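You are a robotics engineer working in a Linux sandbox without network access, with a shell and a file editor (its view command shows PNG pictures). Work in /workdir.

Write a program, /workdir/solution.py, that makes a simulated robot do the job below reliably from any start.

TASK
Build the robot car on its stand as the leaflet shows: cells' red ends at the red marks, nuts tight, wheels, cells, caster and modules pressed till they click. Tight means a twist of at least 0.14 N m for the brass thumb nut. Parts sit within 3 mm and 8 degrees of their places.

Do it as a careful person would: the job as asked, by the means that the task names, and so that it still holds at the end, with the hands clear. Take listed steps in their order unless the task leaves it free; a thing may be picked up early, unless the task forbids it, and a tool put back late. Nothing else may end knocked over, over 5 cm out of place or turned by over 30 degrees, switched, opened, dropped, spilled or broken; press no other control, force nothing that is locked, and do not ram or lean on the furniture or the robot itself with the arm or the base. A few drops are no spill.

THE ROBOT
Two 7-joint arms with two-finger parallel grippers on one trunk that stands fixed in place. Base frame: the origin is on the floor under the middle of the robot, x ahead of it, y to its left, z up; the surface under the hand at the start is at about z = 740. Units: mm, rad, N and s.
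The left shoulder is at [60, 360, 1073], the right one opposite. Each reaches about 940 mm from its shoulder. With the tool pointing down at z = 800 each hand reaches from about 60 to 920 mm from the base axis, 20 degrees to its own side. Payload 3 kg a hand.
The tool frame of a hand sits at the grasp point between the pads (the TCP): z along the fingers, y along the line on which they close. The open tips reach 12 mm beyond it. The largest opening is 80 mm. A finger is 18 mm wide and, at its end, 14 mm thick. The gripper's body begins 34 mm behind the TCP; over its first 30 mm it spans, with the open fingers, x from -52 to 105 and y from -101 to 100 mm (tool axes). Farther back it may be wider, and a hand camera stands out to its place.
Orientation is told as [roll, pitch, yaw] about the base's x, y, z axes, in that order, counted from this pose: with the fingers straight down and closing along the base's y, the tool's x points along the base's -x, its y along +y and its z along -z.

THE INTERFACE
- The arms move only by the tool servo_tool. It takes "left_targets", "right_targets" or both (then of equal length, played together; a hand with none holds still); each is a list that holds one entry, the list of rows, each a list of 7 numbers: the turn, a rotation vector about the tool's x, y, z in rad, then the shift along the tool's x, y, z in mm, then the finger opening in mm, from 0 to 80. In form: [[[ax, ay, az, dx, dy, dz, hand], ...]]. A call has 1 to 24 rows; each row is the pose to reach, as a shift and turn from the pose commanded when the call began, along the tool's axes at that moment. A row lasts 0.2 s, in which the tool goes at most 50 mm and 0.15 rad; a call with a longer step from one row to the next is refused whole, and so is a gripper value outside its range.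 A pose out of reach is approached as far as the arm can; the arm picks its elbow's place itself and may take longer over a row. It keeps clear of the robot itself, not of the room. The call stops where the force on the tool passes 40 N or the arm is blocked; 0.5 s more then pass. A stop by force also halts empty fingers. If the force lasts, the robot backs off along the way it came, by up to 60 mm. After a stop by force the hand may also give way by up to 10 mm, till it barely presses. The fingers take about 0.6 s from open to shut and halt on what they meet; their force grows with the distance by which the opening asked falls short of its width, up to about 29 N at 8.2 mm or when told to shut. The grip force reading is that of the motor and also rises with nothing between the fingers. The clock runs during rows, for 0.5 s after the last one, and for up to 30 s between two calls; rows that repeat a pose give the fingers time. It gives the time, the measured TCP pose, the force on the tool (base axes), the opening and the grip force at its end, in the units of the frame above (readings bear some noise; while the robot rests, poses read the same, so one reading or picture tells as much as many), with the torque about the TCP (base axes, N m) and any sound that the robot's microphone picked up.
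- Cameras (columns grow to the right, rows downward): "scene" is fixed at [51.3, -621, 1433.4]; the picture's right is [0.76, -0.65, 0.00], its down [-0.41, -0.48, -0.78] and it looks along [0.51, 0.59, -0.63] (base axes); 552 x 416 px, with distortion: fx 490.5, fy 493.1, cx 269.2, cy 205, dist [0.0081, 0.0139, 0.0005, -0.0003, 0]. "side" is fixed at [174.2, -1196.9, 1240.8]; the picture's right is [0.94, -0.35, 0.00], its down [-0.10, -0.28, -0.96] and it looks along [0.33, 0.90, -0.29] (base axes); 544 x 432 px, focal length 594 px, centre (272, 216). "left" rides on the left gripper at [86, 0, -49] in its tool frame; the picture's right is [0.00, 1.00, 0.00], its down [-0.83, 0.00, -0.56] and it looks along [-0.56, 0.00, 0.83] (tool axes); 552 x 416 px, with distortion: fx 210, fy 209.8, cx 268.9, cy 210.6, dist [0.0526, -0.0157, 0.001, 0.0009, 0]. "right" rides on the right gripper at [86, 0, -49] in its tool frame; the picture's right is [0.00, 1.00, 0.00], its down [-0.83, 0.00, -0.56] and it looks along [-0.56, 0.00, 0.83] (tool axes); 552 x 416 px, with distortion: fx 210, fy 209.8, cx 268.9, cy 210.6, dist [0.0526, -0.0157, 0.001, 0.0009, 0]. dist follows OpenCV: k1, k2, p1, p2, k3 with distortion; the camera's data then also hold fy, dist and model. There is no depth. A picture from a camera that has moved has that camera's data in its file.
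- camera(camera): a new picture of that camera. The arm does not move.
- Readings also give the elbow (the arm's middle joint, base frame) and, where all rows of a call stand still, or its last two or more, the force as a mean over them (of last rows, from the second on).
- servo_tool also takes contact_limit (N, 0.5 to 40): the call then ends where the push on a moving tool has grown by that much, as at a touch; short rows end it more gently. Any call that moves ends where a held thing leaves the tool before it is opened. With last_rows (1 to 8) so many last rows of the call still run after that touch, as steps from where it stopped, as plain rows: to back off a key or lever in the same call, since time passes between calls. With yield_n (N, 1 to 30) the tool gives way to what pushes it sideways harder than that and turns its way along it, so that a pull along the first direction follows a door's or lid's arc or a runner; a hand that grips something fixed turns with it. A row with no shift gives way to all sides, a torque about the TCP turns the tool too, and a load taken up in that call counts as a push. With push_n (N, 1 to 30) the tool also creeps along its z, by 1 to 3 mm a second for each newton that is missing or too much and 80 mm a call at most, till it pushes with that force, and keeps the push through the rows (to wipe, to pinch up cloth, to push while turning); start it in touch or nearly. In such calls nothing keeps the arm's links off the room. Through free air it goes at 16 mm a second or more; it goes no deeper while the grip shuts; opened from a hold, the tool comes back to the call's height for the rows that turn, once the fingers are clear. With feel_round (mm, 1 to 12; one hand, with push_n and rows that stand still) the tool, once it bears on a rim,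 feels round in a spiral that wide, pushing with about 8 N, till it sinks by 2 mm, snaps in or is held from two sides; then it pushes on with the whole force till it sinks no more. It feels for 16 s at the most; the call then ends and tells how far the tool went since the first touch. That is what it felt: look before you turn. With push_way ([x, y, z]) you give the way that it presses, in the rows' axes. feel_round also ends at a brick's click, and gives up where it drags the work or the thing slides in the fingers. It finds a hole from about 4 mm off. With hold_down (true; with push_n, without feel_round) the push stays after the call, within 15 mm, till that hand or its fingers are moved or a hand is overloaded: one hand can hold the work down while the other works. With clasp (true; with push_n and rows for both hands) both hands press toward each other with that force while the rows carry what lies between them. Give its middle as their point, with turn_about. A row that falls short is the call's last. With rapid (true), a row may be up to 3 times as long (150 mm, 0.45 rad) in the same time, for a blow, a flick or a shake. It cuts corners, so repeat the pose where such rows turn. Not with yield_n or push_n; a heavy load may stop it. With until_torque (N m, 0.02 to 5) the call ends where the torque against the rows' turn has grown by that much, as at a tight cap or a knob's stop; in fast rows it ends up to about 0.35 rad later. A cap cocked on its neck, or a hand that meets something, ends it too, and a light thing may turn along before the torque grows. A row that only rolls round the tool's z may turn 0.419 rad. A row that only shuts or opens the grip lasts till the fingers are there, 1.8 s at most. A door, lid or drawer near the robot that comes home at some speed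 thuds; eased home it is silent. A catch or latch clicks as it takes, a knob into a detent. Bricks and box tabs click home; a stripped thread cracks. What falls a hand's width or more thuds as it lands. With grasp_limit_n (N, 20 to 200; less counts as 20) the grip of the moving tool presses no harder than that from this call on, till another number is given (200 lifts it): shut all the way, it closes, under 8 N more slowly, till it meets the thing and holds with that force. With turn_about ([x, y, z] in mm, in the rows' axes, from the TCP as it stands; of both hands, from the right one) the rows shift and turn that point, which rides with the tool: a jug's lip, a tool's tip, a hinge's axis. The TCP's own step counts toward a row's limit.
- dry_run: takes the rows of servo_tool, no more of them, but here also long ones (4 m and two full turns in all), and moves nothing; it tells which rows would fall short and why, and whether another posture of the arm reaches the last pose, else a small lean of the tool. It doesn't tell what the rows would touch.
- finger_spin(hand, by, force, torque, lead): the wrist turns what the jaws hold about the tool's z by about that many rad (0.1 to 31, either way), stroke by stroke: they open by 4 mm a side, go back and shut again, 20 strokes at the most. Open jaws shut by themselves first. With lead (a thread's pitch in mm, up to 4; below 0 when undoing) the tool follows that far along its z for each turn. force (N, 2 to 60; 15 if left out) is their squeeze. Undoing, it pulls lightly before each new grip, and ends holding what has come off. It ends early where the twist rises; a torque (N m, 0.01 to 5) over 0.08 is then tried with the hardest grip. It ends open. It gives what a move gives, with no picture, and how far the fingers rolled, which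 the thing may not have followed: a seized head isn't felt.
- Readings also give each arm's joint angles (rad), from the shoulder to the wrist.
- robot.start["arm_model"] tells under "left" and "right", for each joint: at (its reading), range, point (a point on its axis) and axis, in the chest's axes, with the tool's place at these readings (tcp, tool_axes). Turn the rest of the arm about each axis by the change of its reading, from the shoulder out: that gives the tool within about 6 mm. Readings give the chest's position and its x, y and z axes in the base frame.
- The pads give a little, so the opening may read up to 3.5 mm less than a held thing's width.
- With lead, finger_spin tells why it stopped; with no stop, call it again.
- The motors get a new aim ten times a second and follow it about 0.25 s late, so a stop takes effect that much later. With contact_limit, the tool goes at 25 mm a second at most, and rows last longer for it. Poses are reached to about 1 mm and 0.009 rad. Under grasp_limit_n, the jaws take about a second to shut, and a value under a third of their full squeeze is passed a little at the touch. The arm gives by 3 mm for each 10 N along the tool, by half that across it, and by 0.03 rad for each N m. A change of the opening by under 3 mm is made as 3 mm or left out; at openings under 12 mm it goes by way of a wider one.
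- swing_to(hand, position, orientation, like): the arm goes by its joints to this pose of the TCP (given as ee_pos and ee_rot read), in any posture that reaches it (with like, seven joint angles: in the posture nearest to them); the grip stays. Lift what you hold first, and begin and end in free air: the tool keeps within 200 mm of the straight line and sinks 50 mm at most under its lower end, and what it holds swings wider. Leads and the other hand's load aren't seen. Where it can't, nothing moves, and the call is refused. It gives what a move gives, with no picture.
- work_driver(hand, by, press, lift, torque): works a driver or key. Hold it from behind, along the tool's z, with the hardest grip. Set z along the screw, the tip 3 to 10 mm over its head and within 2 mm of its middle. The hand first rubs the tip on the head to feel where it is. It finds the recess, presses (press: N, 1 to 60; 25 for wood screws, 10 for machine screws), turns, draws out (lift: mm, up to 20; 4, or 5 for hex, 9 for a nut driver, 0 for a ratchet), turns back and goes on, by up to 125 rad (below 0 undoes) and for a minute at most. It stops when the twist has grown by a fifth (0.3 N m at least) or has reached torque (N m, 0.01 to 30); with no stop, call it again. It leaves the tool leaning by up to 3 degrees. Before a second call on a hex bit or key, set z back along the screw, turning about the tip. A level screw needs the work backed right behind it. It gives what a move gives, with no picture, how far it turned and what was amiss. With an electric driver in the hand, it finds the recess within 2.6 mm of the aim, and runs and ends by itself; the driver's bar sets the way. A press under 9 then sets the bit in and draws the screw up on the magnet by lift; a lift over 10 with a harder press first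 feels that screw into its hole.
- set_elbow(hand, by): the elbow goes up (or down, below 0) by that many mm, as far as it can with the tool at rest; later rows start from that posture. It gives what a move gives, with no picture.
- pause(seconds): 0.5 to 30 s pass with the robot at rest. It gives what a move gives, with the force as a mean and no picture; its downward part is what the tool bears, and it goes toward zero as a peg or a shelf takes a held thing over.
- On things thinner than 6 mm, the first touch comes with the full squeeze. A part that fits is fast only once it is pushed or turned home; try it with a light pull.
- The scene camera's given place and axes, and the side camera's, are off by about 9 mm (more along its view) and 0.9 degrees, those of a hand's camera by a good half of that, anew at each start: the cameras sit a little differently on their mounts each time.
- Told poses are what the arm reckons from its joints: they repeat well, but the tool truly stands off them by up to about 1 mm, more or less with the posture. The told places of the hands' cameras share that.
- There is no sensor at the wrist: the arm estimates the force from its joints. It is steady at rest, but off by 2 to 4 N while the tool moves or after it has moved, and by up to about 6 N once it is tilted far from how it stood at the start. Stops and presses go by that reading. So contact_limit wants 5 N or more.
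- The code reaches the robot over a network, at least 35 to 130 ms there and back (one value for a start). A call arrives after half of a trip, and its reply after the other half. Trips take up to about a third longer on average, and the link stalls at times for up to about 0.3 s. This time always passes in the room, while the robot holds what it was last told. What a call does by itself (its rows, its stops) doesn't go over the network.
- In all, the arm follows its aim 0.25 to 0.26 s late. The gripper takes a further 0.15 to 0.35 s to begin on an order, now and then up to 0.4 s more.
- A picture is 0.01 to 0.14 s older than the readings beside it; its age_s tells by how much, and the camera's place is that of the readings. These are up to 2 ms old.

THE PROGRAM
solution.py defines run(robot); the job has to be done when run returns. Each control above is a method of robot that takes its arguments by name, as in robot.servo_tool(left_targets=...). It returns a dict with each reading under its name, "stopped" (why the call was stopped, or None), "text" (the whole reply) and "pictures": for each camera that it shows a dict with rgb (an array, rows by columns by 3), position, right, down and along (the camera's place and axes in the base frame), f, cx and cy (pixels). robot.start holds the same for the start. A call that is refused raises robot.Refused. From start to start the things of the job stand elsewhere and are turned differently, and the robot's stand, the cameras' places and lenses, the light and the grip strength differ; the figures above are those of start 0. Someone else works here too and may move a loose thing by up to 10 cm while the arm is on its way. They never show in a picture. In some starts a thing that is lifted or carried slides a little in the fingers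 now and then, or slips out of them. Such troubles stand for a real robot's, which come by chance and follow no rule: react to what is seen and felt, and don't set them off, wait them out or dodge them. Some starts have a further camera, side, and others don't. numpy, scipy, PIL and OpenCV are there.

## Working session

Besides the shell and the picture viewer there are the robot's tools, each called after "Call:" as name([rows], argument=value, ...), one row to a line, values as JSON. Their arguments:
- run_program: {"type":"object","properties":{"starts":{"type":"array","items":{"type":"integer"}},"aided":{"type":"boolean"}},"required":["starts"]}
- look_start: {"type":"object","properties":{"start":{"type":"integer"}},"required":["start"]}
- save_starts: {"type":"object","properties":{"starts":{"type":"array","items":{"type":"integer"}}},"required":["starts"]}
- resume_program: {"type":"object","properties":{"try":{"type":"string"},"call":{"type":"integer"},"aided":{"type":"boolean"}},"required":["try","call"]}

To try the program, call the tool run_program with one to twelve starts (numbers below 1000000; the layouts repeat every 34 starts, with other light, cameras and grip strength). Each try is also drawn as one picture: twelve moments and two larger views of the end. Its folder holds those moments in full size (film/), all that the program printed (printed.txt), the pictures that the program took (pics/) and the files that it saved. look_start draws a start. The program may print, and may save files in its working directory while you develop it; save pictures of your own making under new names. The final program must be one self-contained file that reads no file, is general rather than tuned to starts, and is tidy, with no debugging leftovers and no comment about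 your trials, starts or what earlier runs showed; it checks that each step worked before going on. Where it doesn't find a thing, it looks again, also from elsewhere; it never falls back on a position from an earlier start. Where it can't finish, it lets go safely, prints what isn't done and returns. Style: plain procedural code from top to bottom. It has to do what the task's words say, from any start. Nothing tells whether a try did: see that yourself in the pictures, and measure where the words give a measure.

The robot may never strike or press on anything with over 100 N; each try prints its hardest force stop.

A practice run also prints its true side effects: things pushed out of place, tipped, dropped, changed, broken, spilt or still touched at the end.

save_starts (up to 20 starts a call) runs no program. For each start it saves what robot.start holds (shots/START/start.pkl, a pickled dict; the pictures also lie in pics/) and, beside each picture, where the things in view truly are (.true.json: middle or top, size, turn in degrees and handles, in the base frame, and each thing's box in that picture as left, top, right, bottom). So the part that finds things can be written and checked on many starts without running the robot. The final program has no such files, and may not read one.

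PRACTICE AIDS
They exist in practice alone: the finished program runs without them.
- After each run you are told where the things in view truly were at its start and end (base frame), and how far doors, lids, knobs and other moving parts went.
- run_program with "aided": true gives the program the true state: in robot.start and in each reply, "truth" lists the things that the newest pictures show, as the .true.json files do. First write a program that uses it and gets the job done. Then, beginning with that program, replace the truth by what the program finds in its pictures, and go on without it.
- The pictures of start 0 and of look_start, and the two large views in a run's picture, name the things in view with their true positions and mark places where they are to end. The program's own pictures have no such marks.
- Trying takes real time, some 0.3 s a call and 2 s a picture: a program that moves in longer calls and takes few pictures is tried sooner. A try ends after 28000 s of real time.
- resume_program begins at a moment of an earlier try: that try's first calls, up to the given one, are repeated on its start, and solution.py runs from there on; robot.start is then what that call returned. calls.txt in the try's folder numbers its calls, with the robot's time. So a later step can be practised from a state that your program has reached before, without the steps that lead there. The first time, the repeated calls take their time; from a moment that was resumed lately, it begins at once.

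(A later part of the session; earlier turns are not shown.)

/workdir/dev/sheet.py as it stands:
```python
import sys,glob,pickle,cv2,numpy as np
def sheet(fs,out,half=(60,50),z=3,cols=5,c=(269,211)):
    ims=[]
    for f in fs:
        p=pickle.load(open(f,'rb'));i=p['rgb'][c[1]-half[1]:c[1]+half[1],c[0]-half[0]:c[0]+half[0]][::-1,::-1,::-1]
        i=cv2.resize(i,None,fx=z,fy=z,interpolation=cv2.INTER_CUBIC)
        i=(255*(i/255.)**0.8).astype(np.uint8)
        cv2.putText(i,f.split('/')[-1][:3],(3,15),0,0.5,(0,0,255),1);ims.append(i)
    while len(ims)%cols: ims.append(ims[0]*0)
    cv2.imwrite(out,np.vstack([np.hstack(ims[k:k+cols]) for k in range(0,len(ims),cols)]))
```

View /workdir/v/a.png

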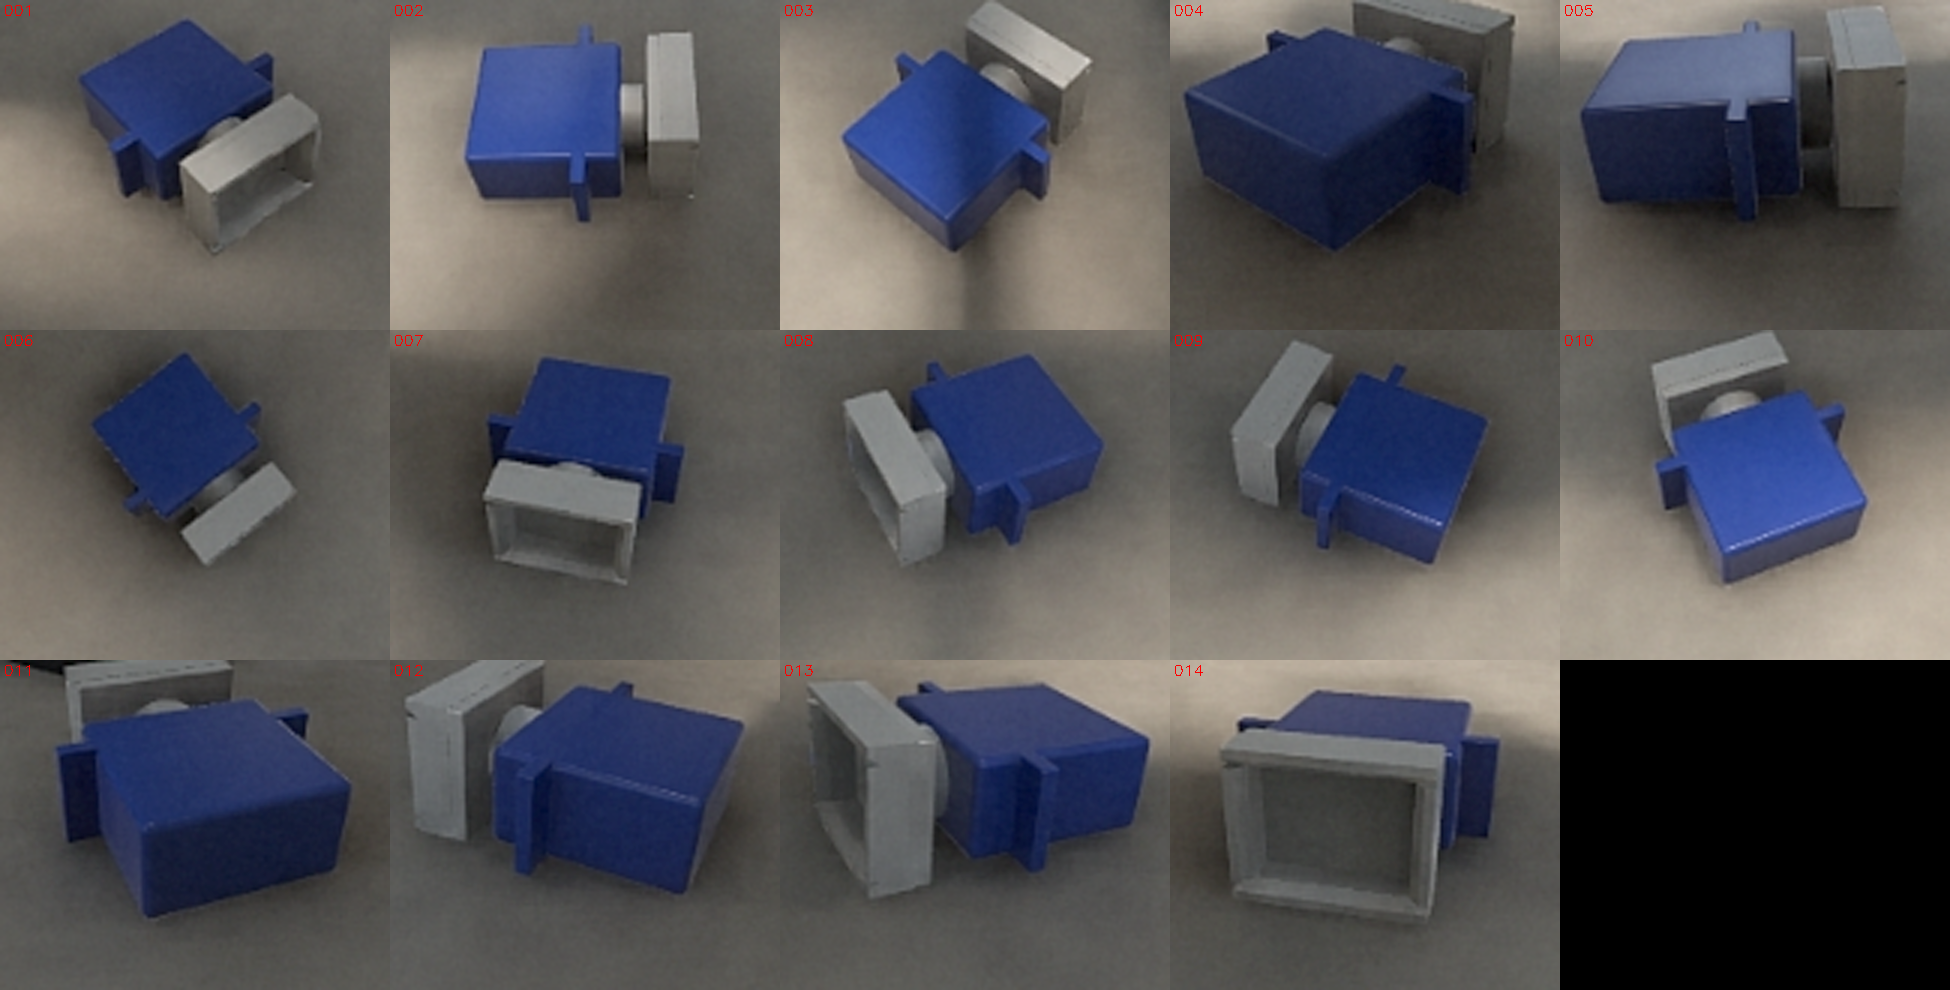

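View /workdir/v/b.png

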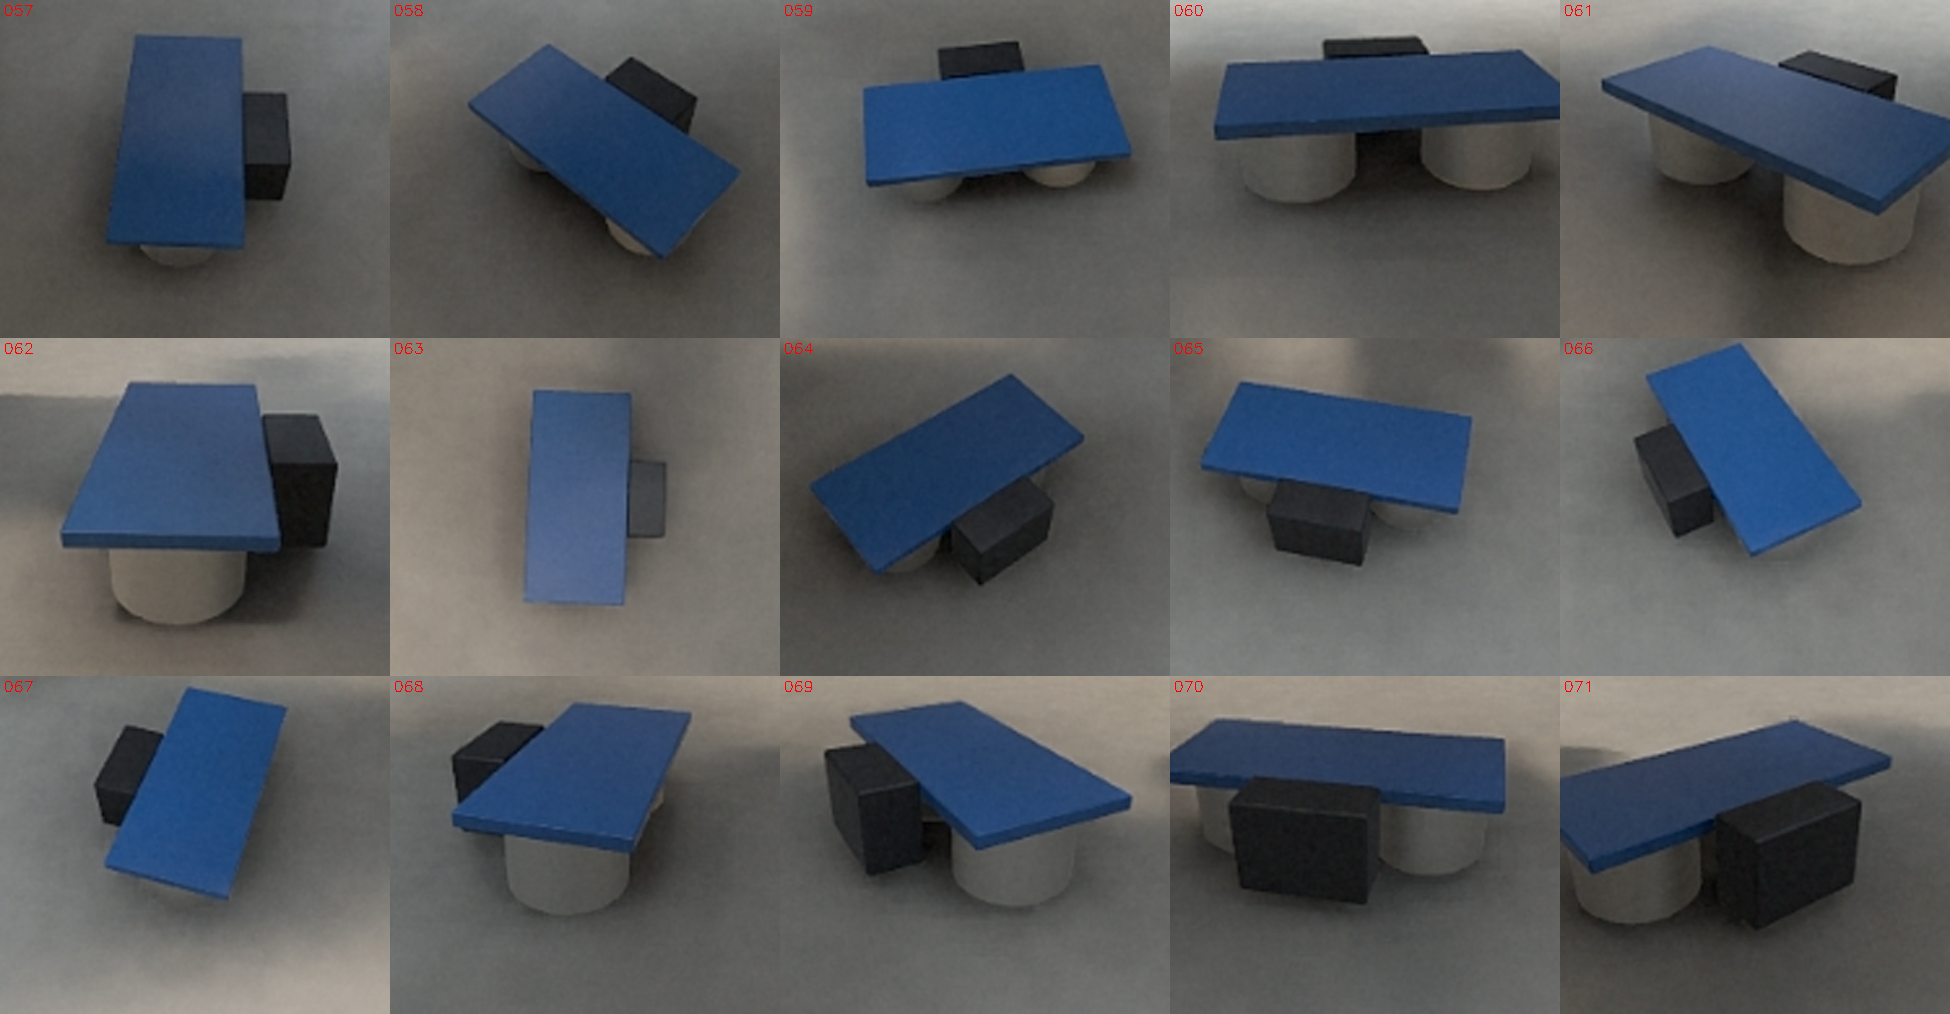

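View /workdir/v/c.png

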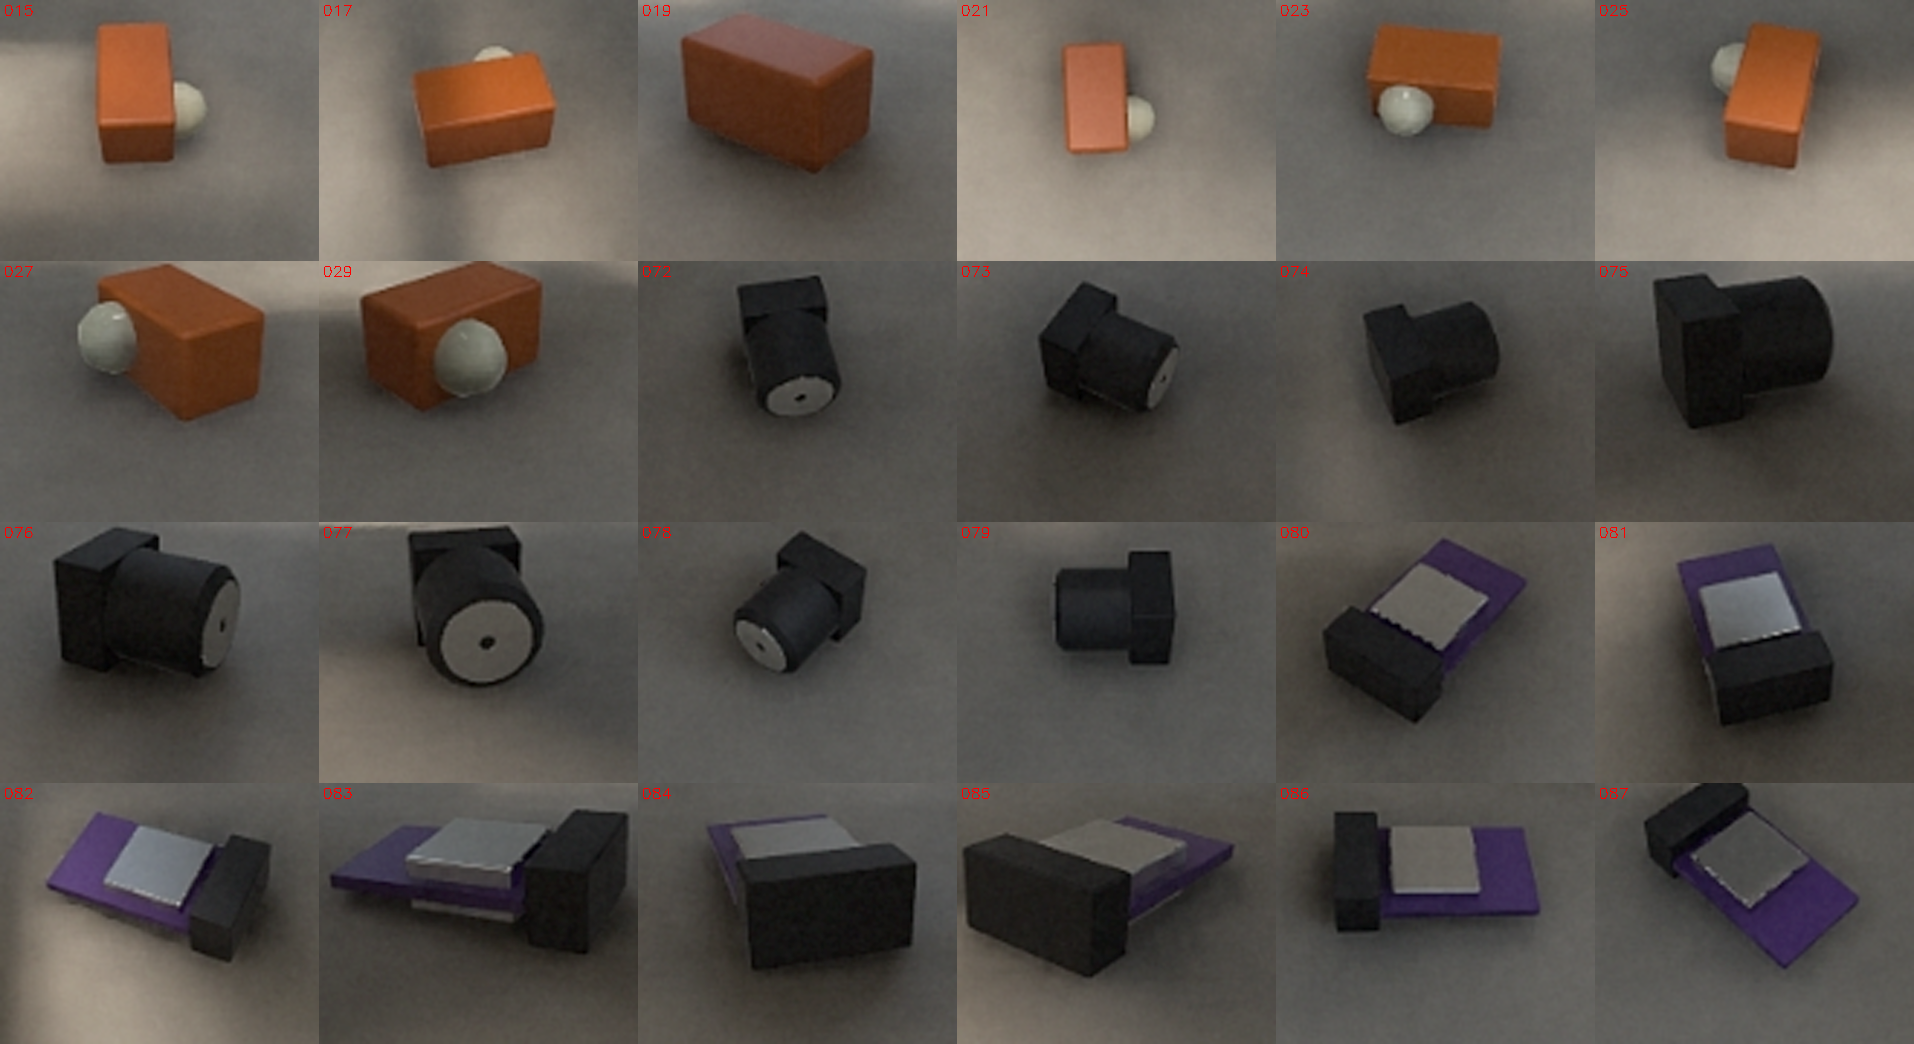

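```bash
cd /workdir/dev; python3 -c "
from sheet import *
g=lambda n:sorted(glob.glob(f'../runs/00[56]_start*/*_{n}.pkl'))
sheet(g('ctrl')[::2][:6]+g('driver')[::2][:6]+g('motor')[1::2][:6]+g('wheel')[3:5],'../v/a.png',(95,75),2,5)
sheet(g('caster')[:12]+g('nut')[2:5],'../v/b.png',(65,55),2.5,5)
print(len(g('deck')),len(g('chassis')))
sheet([g('chassis')[i] for i in (0,3,5,8,10,11,12,13,14)],'../v/c.png',(200,150),1.7,3,(269,175))
"
```

```text
13 15
```

View /workdir/v/a.png

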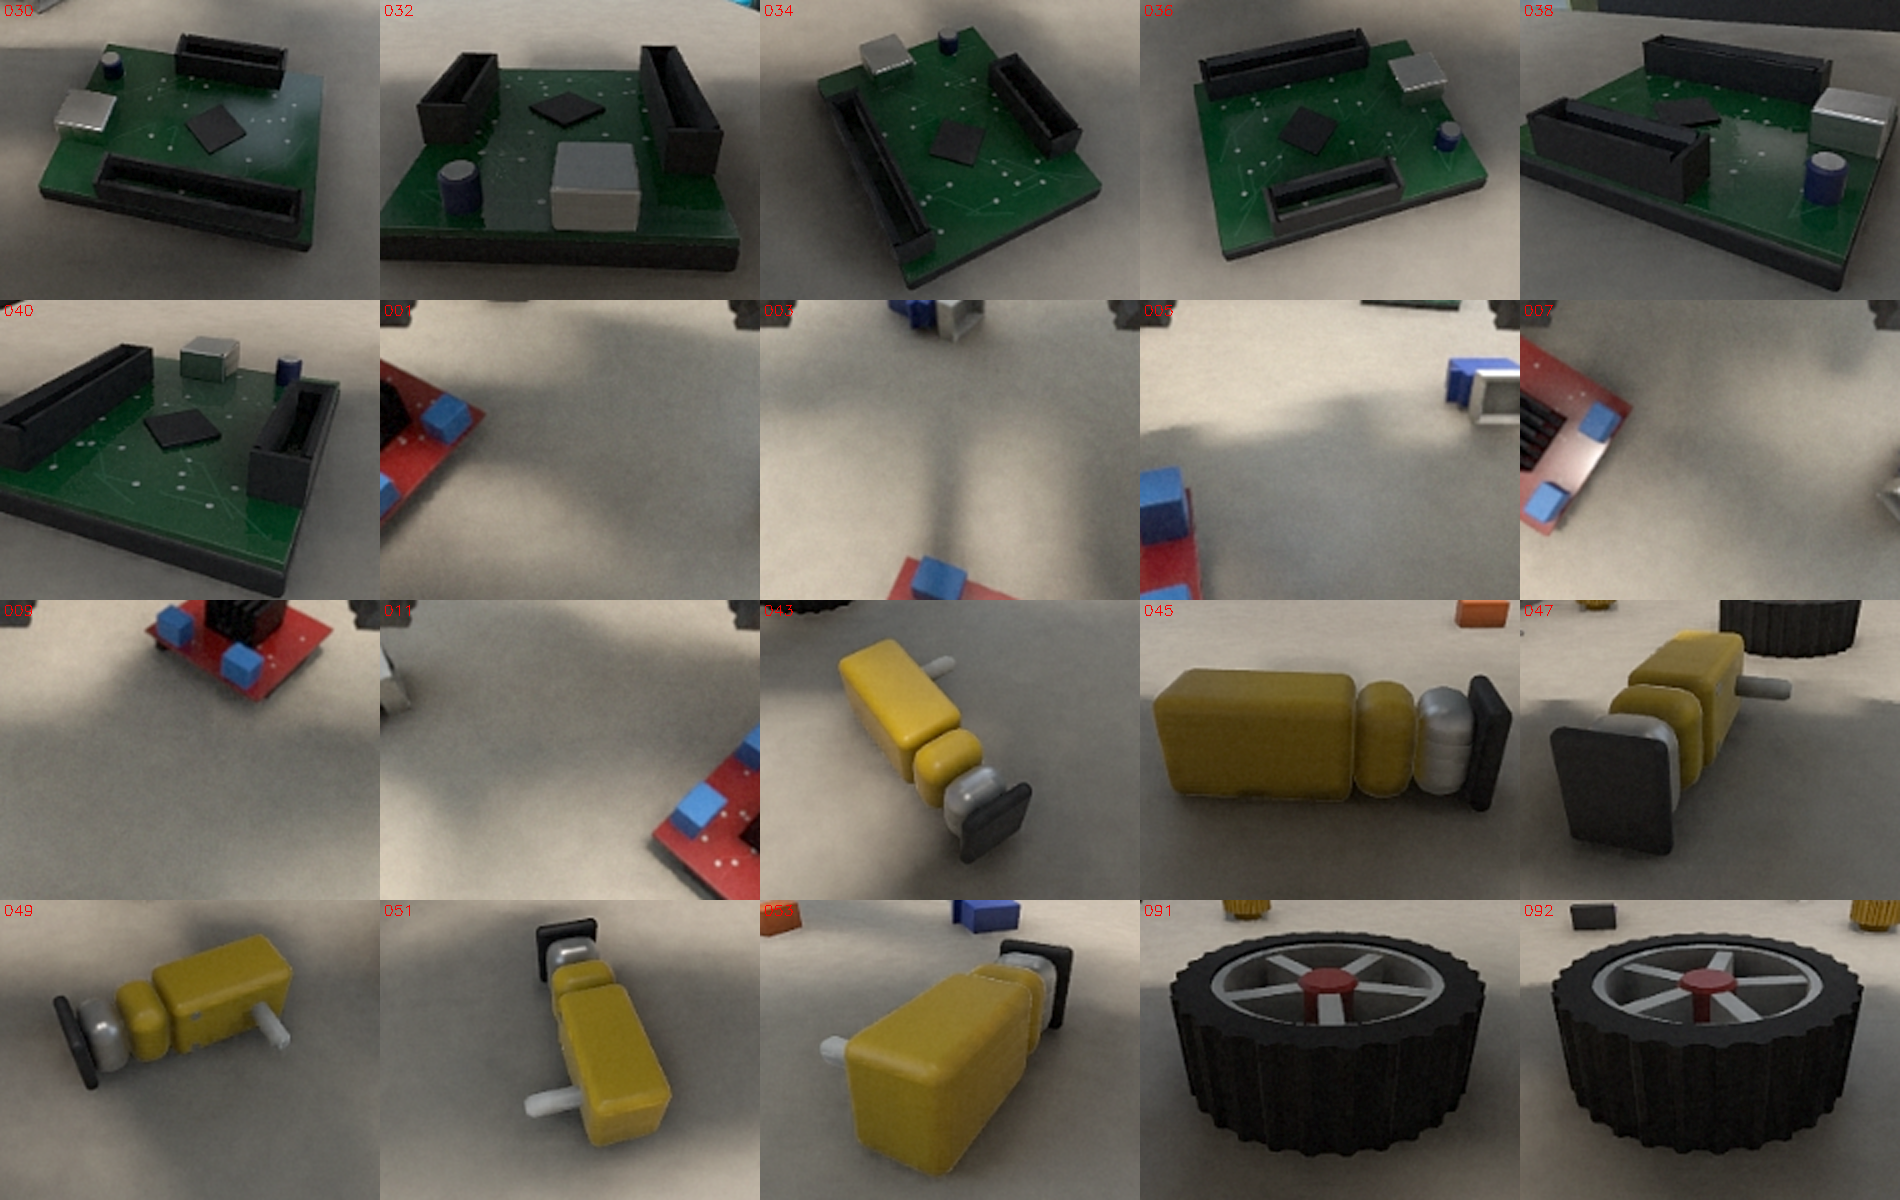

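View /workdir/v/b.png

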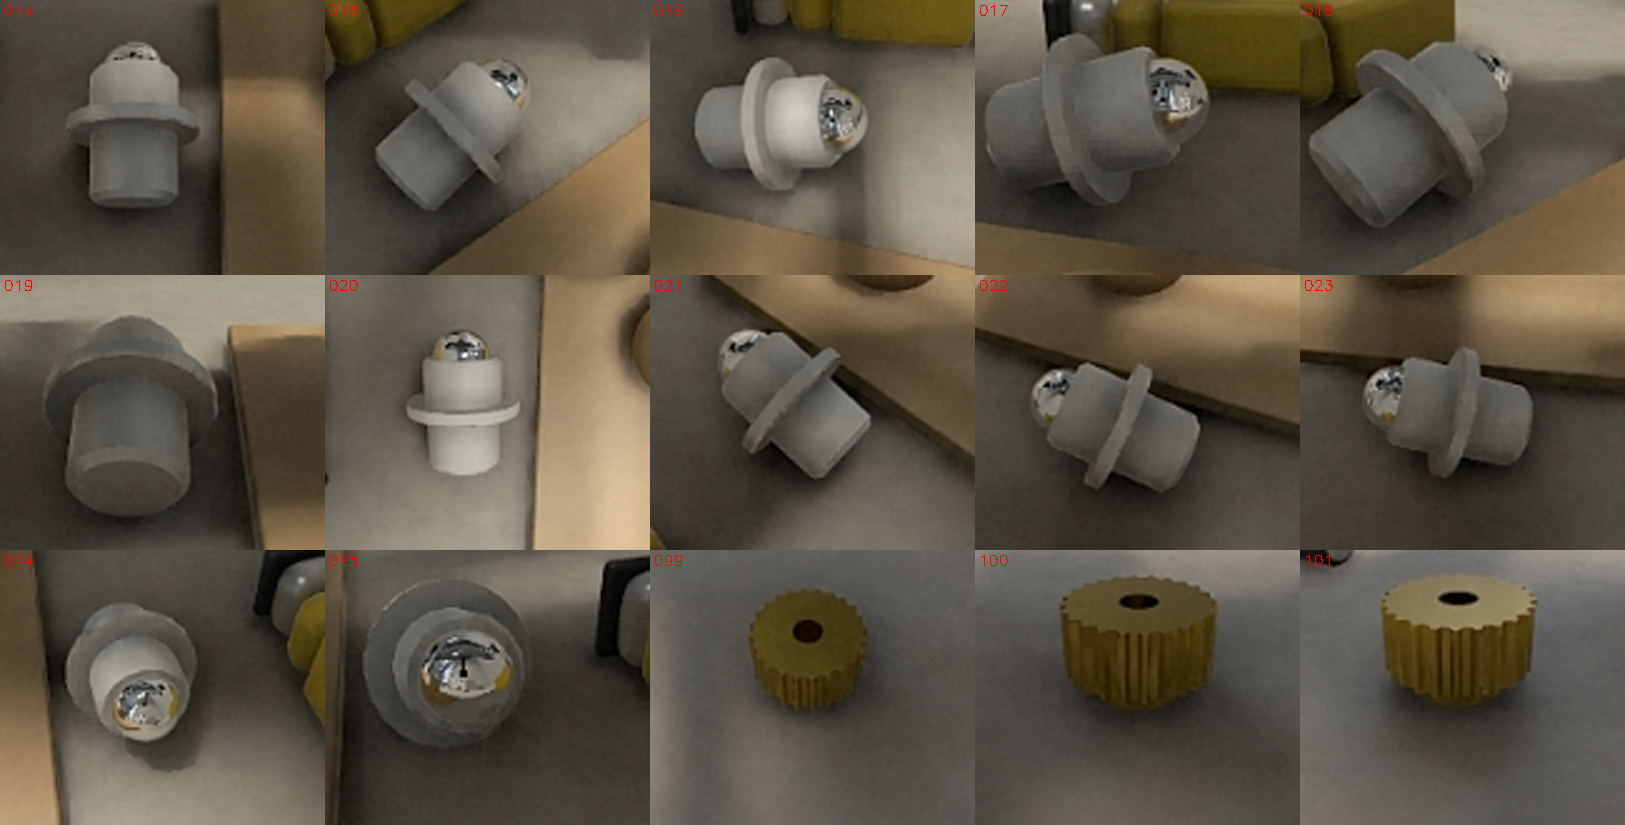

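View /workdir/v/c.png

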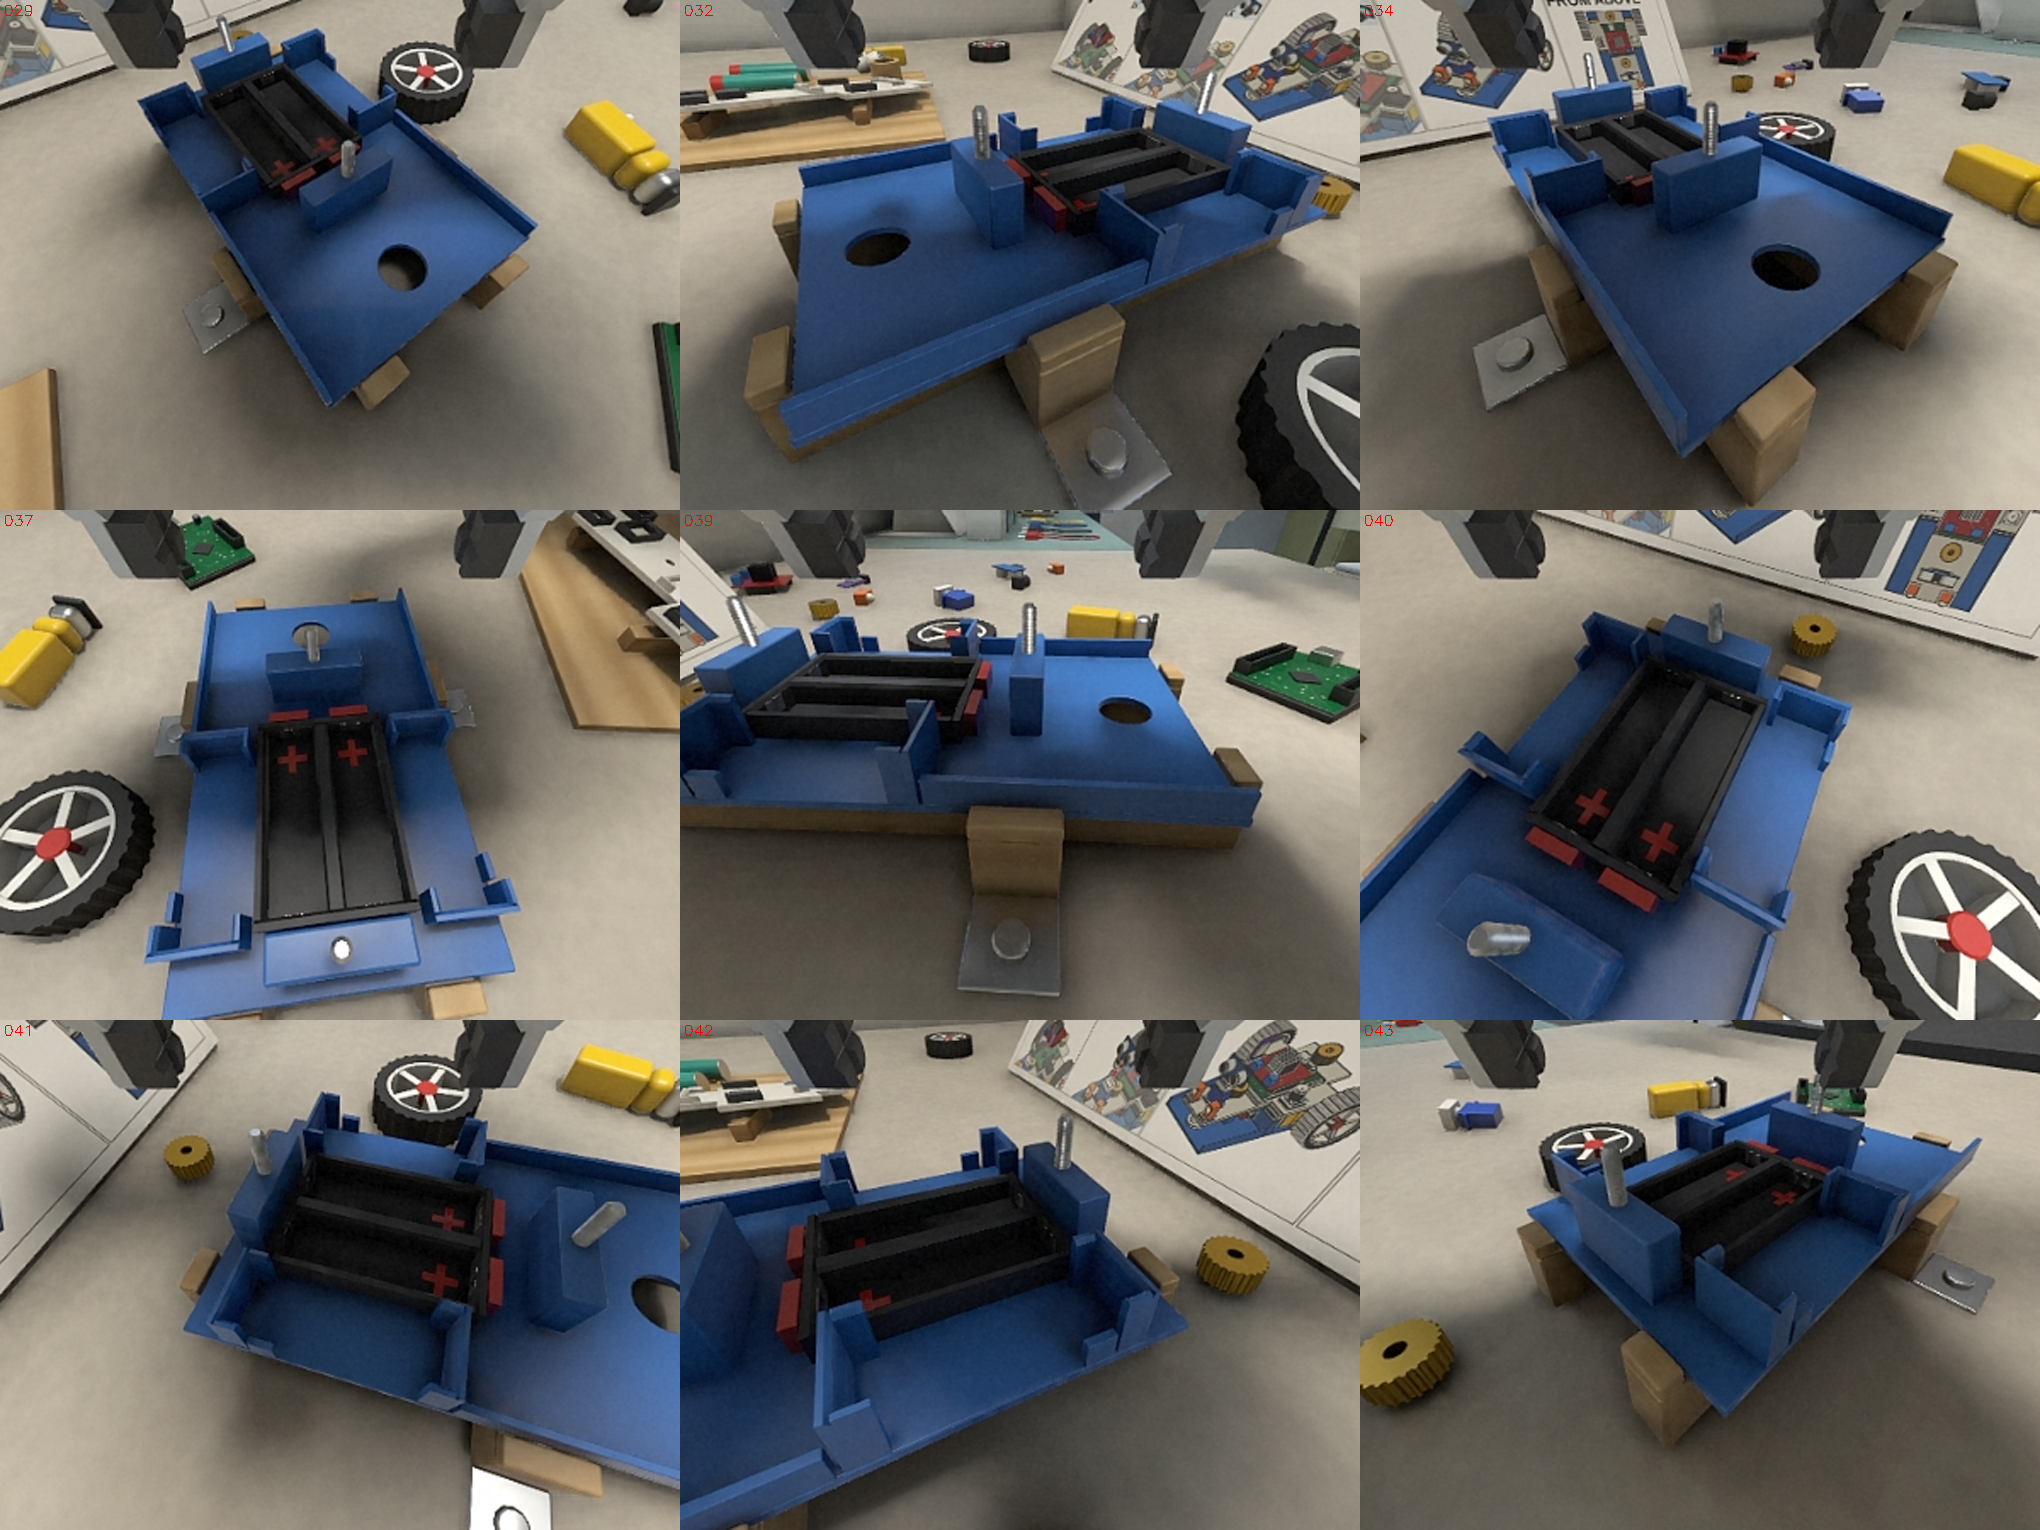

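```bash
cd /workdir/dev; python3 -c "
from sheet import *
g=lambda n:sorted(glob.glob(f'../runs/00[56]_start*/*_{n}.pkl'))
sheet([g('deck')[i] for i in (0,3,4,6,7,8)],'../v/c.png',(200,150),1.7,3,(269,175))
fs=sorted(glob.glob('../runs/006_start4/pics/*_left.png'))[-6:]
ims=[cv2.resize(cv2.imread(f)[::-1,::-1][120:330,130:430],None,fx=2.3,fy=2.3,interpolation=cv2.INTER_CUBIC) for f in fs]
ims=[(255*(i/255.)**0.7).astype(np.uint8) for i in ims]
cv2.imwrite('../v/a.png',np.vstack([np.hstack(ims[i*3:i*3+3]) for i in range(2)]))
"
```

```text
(no output)
```

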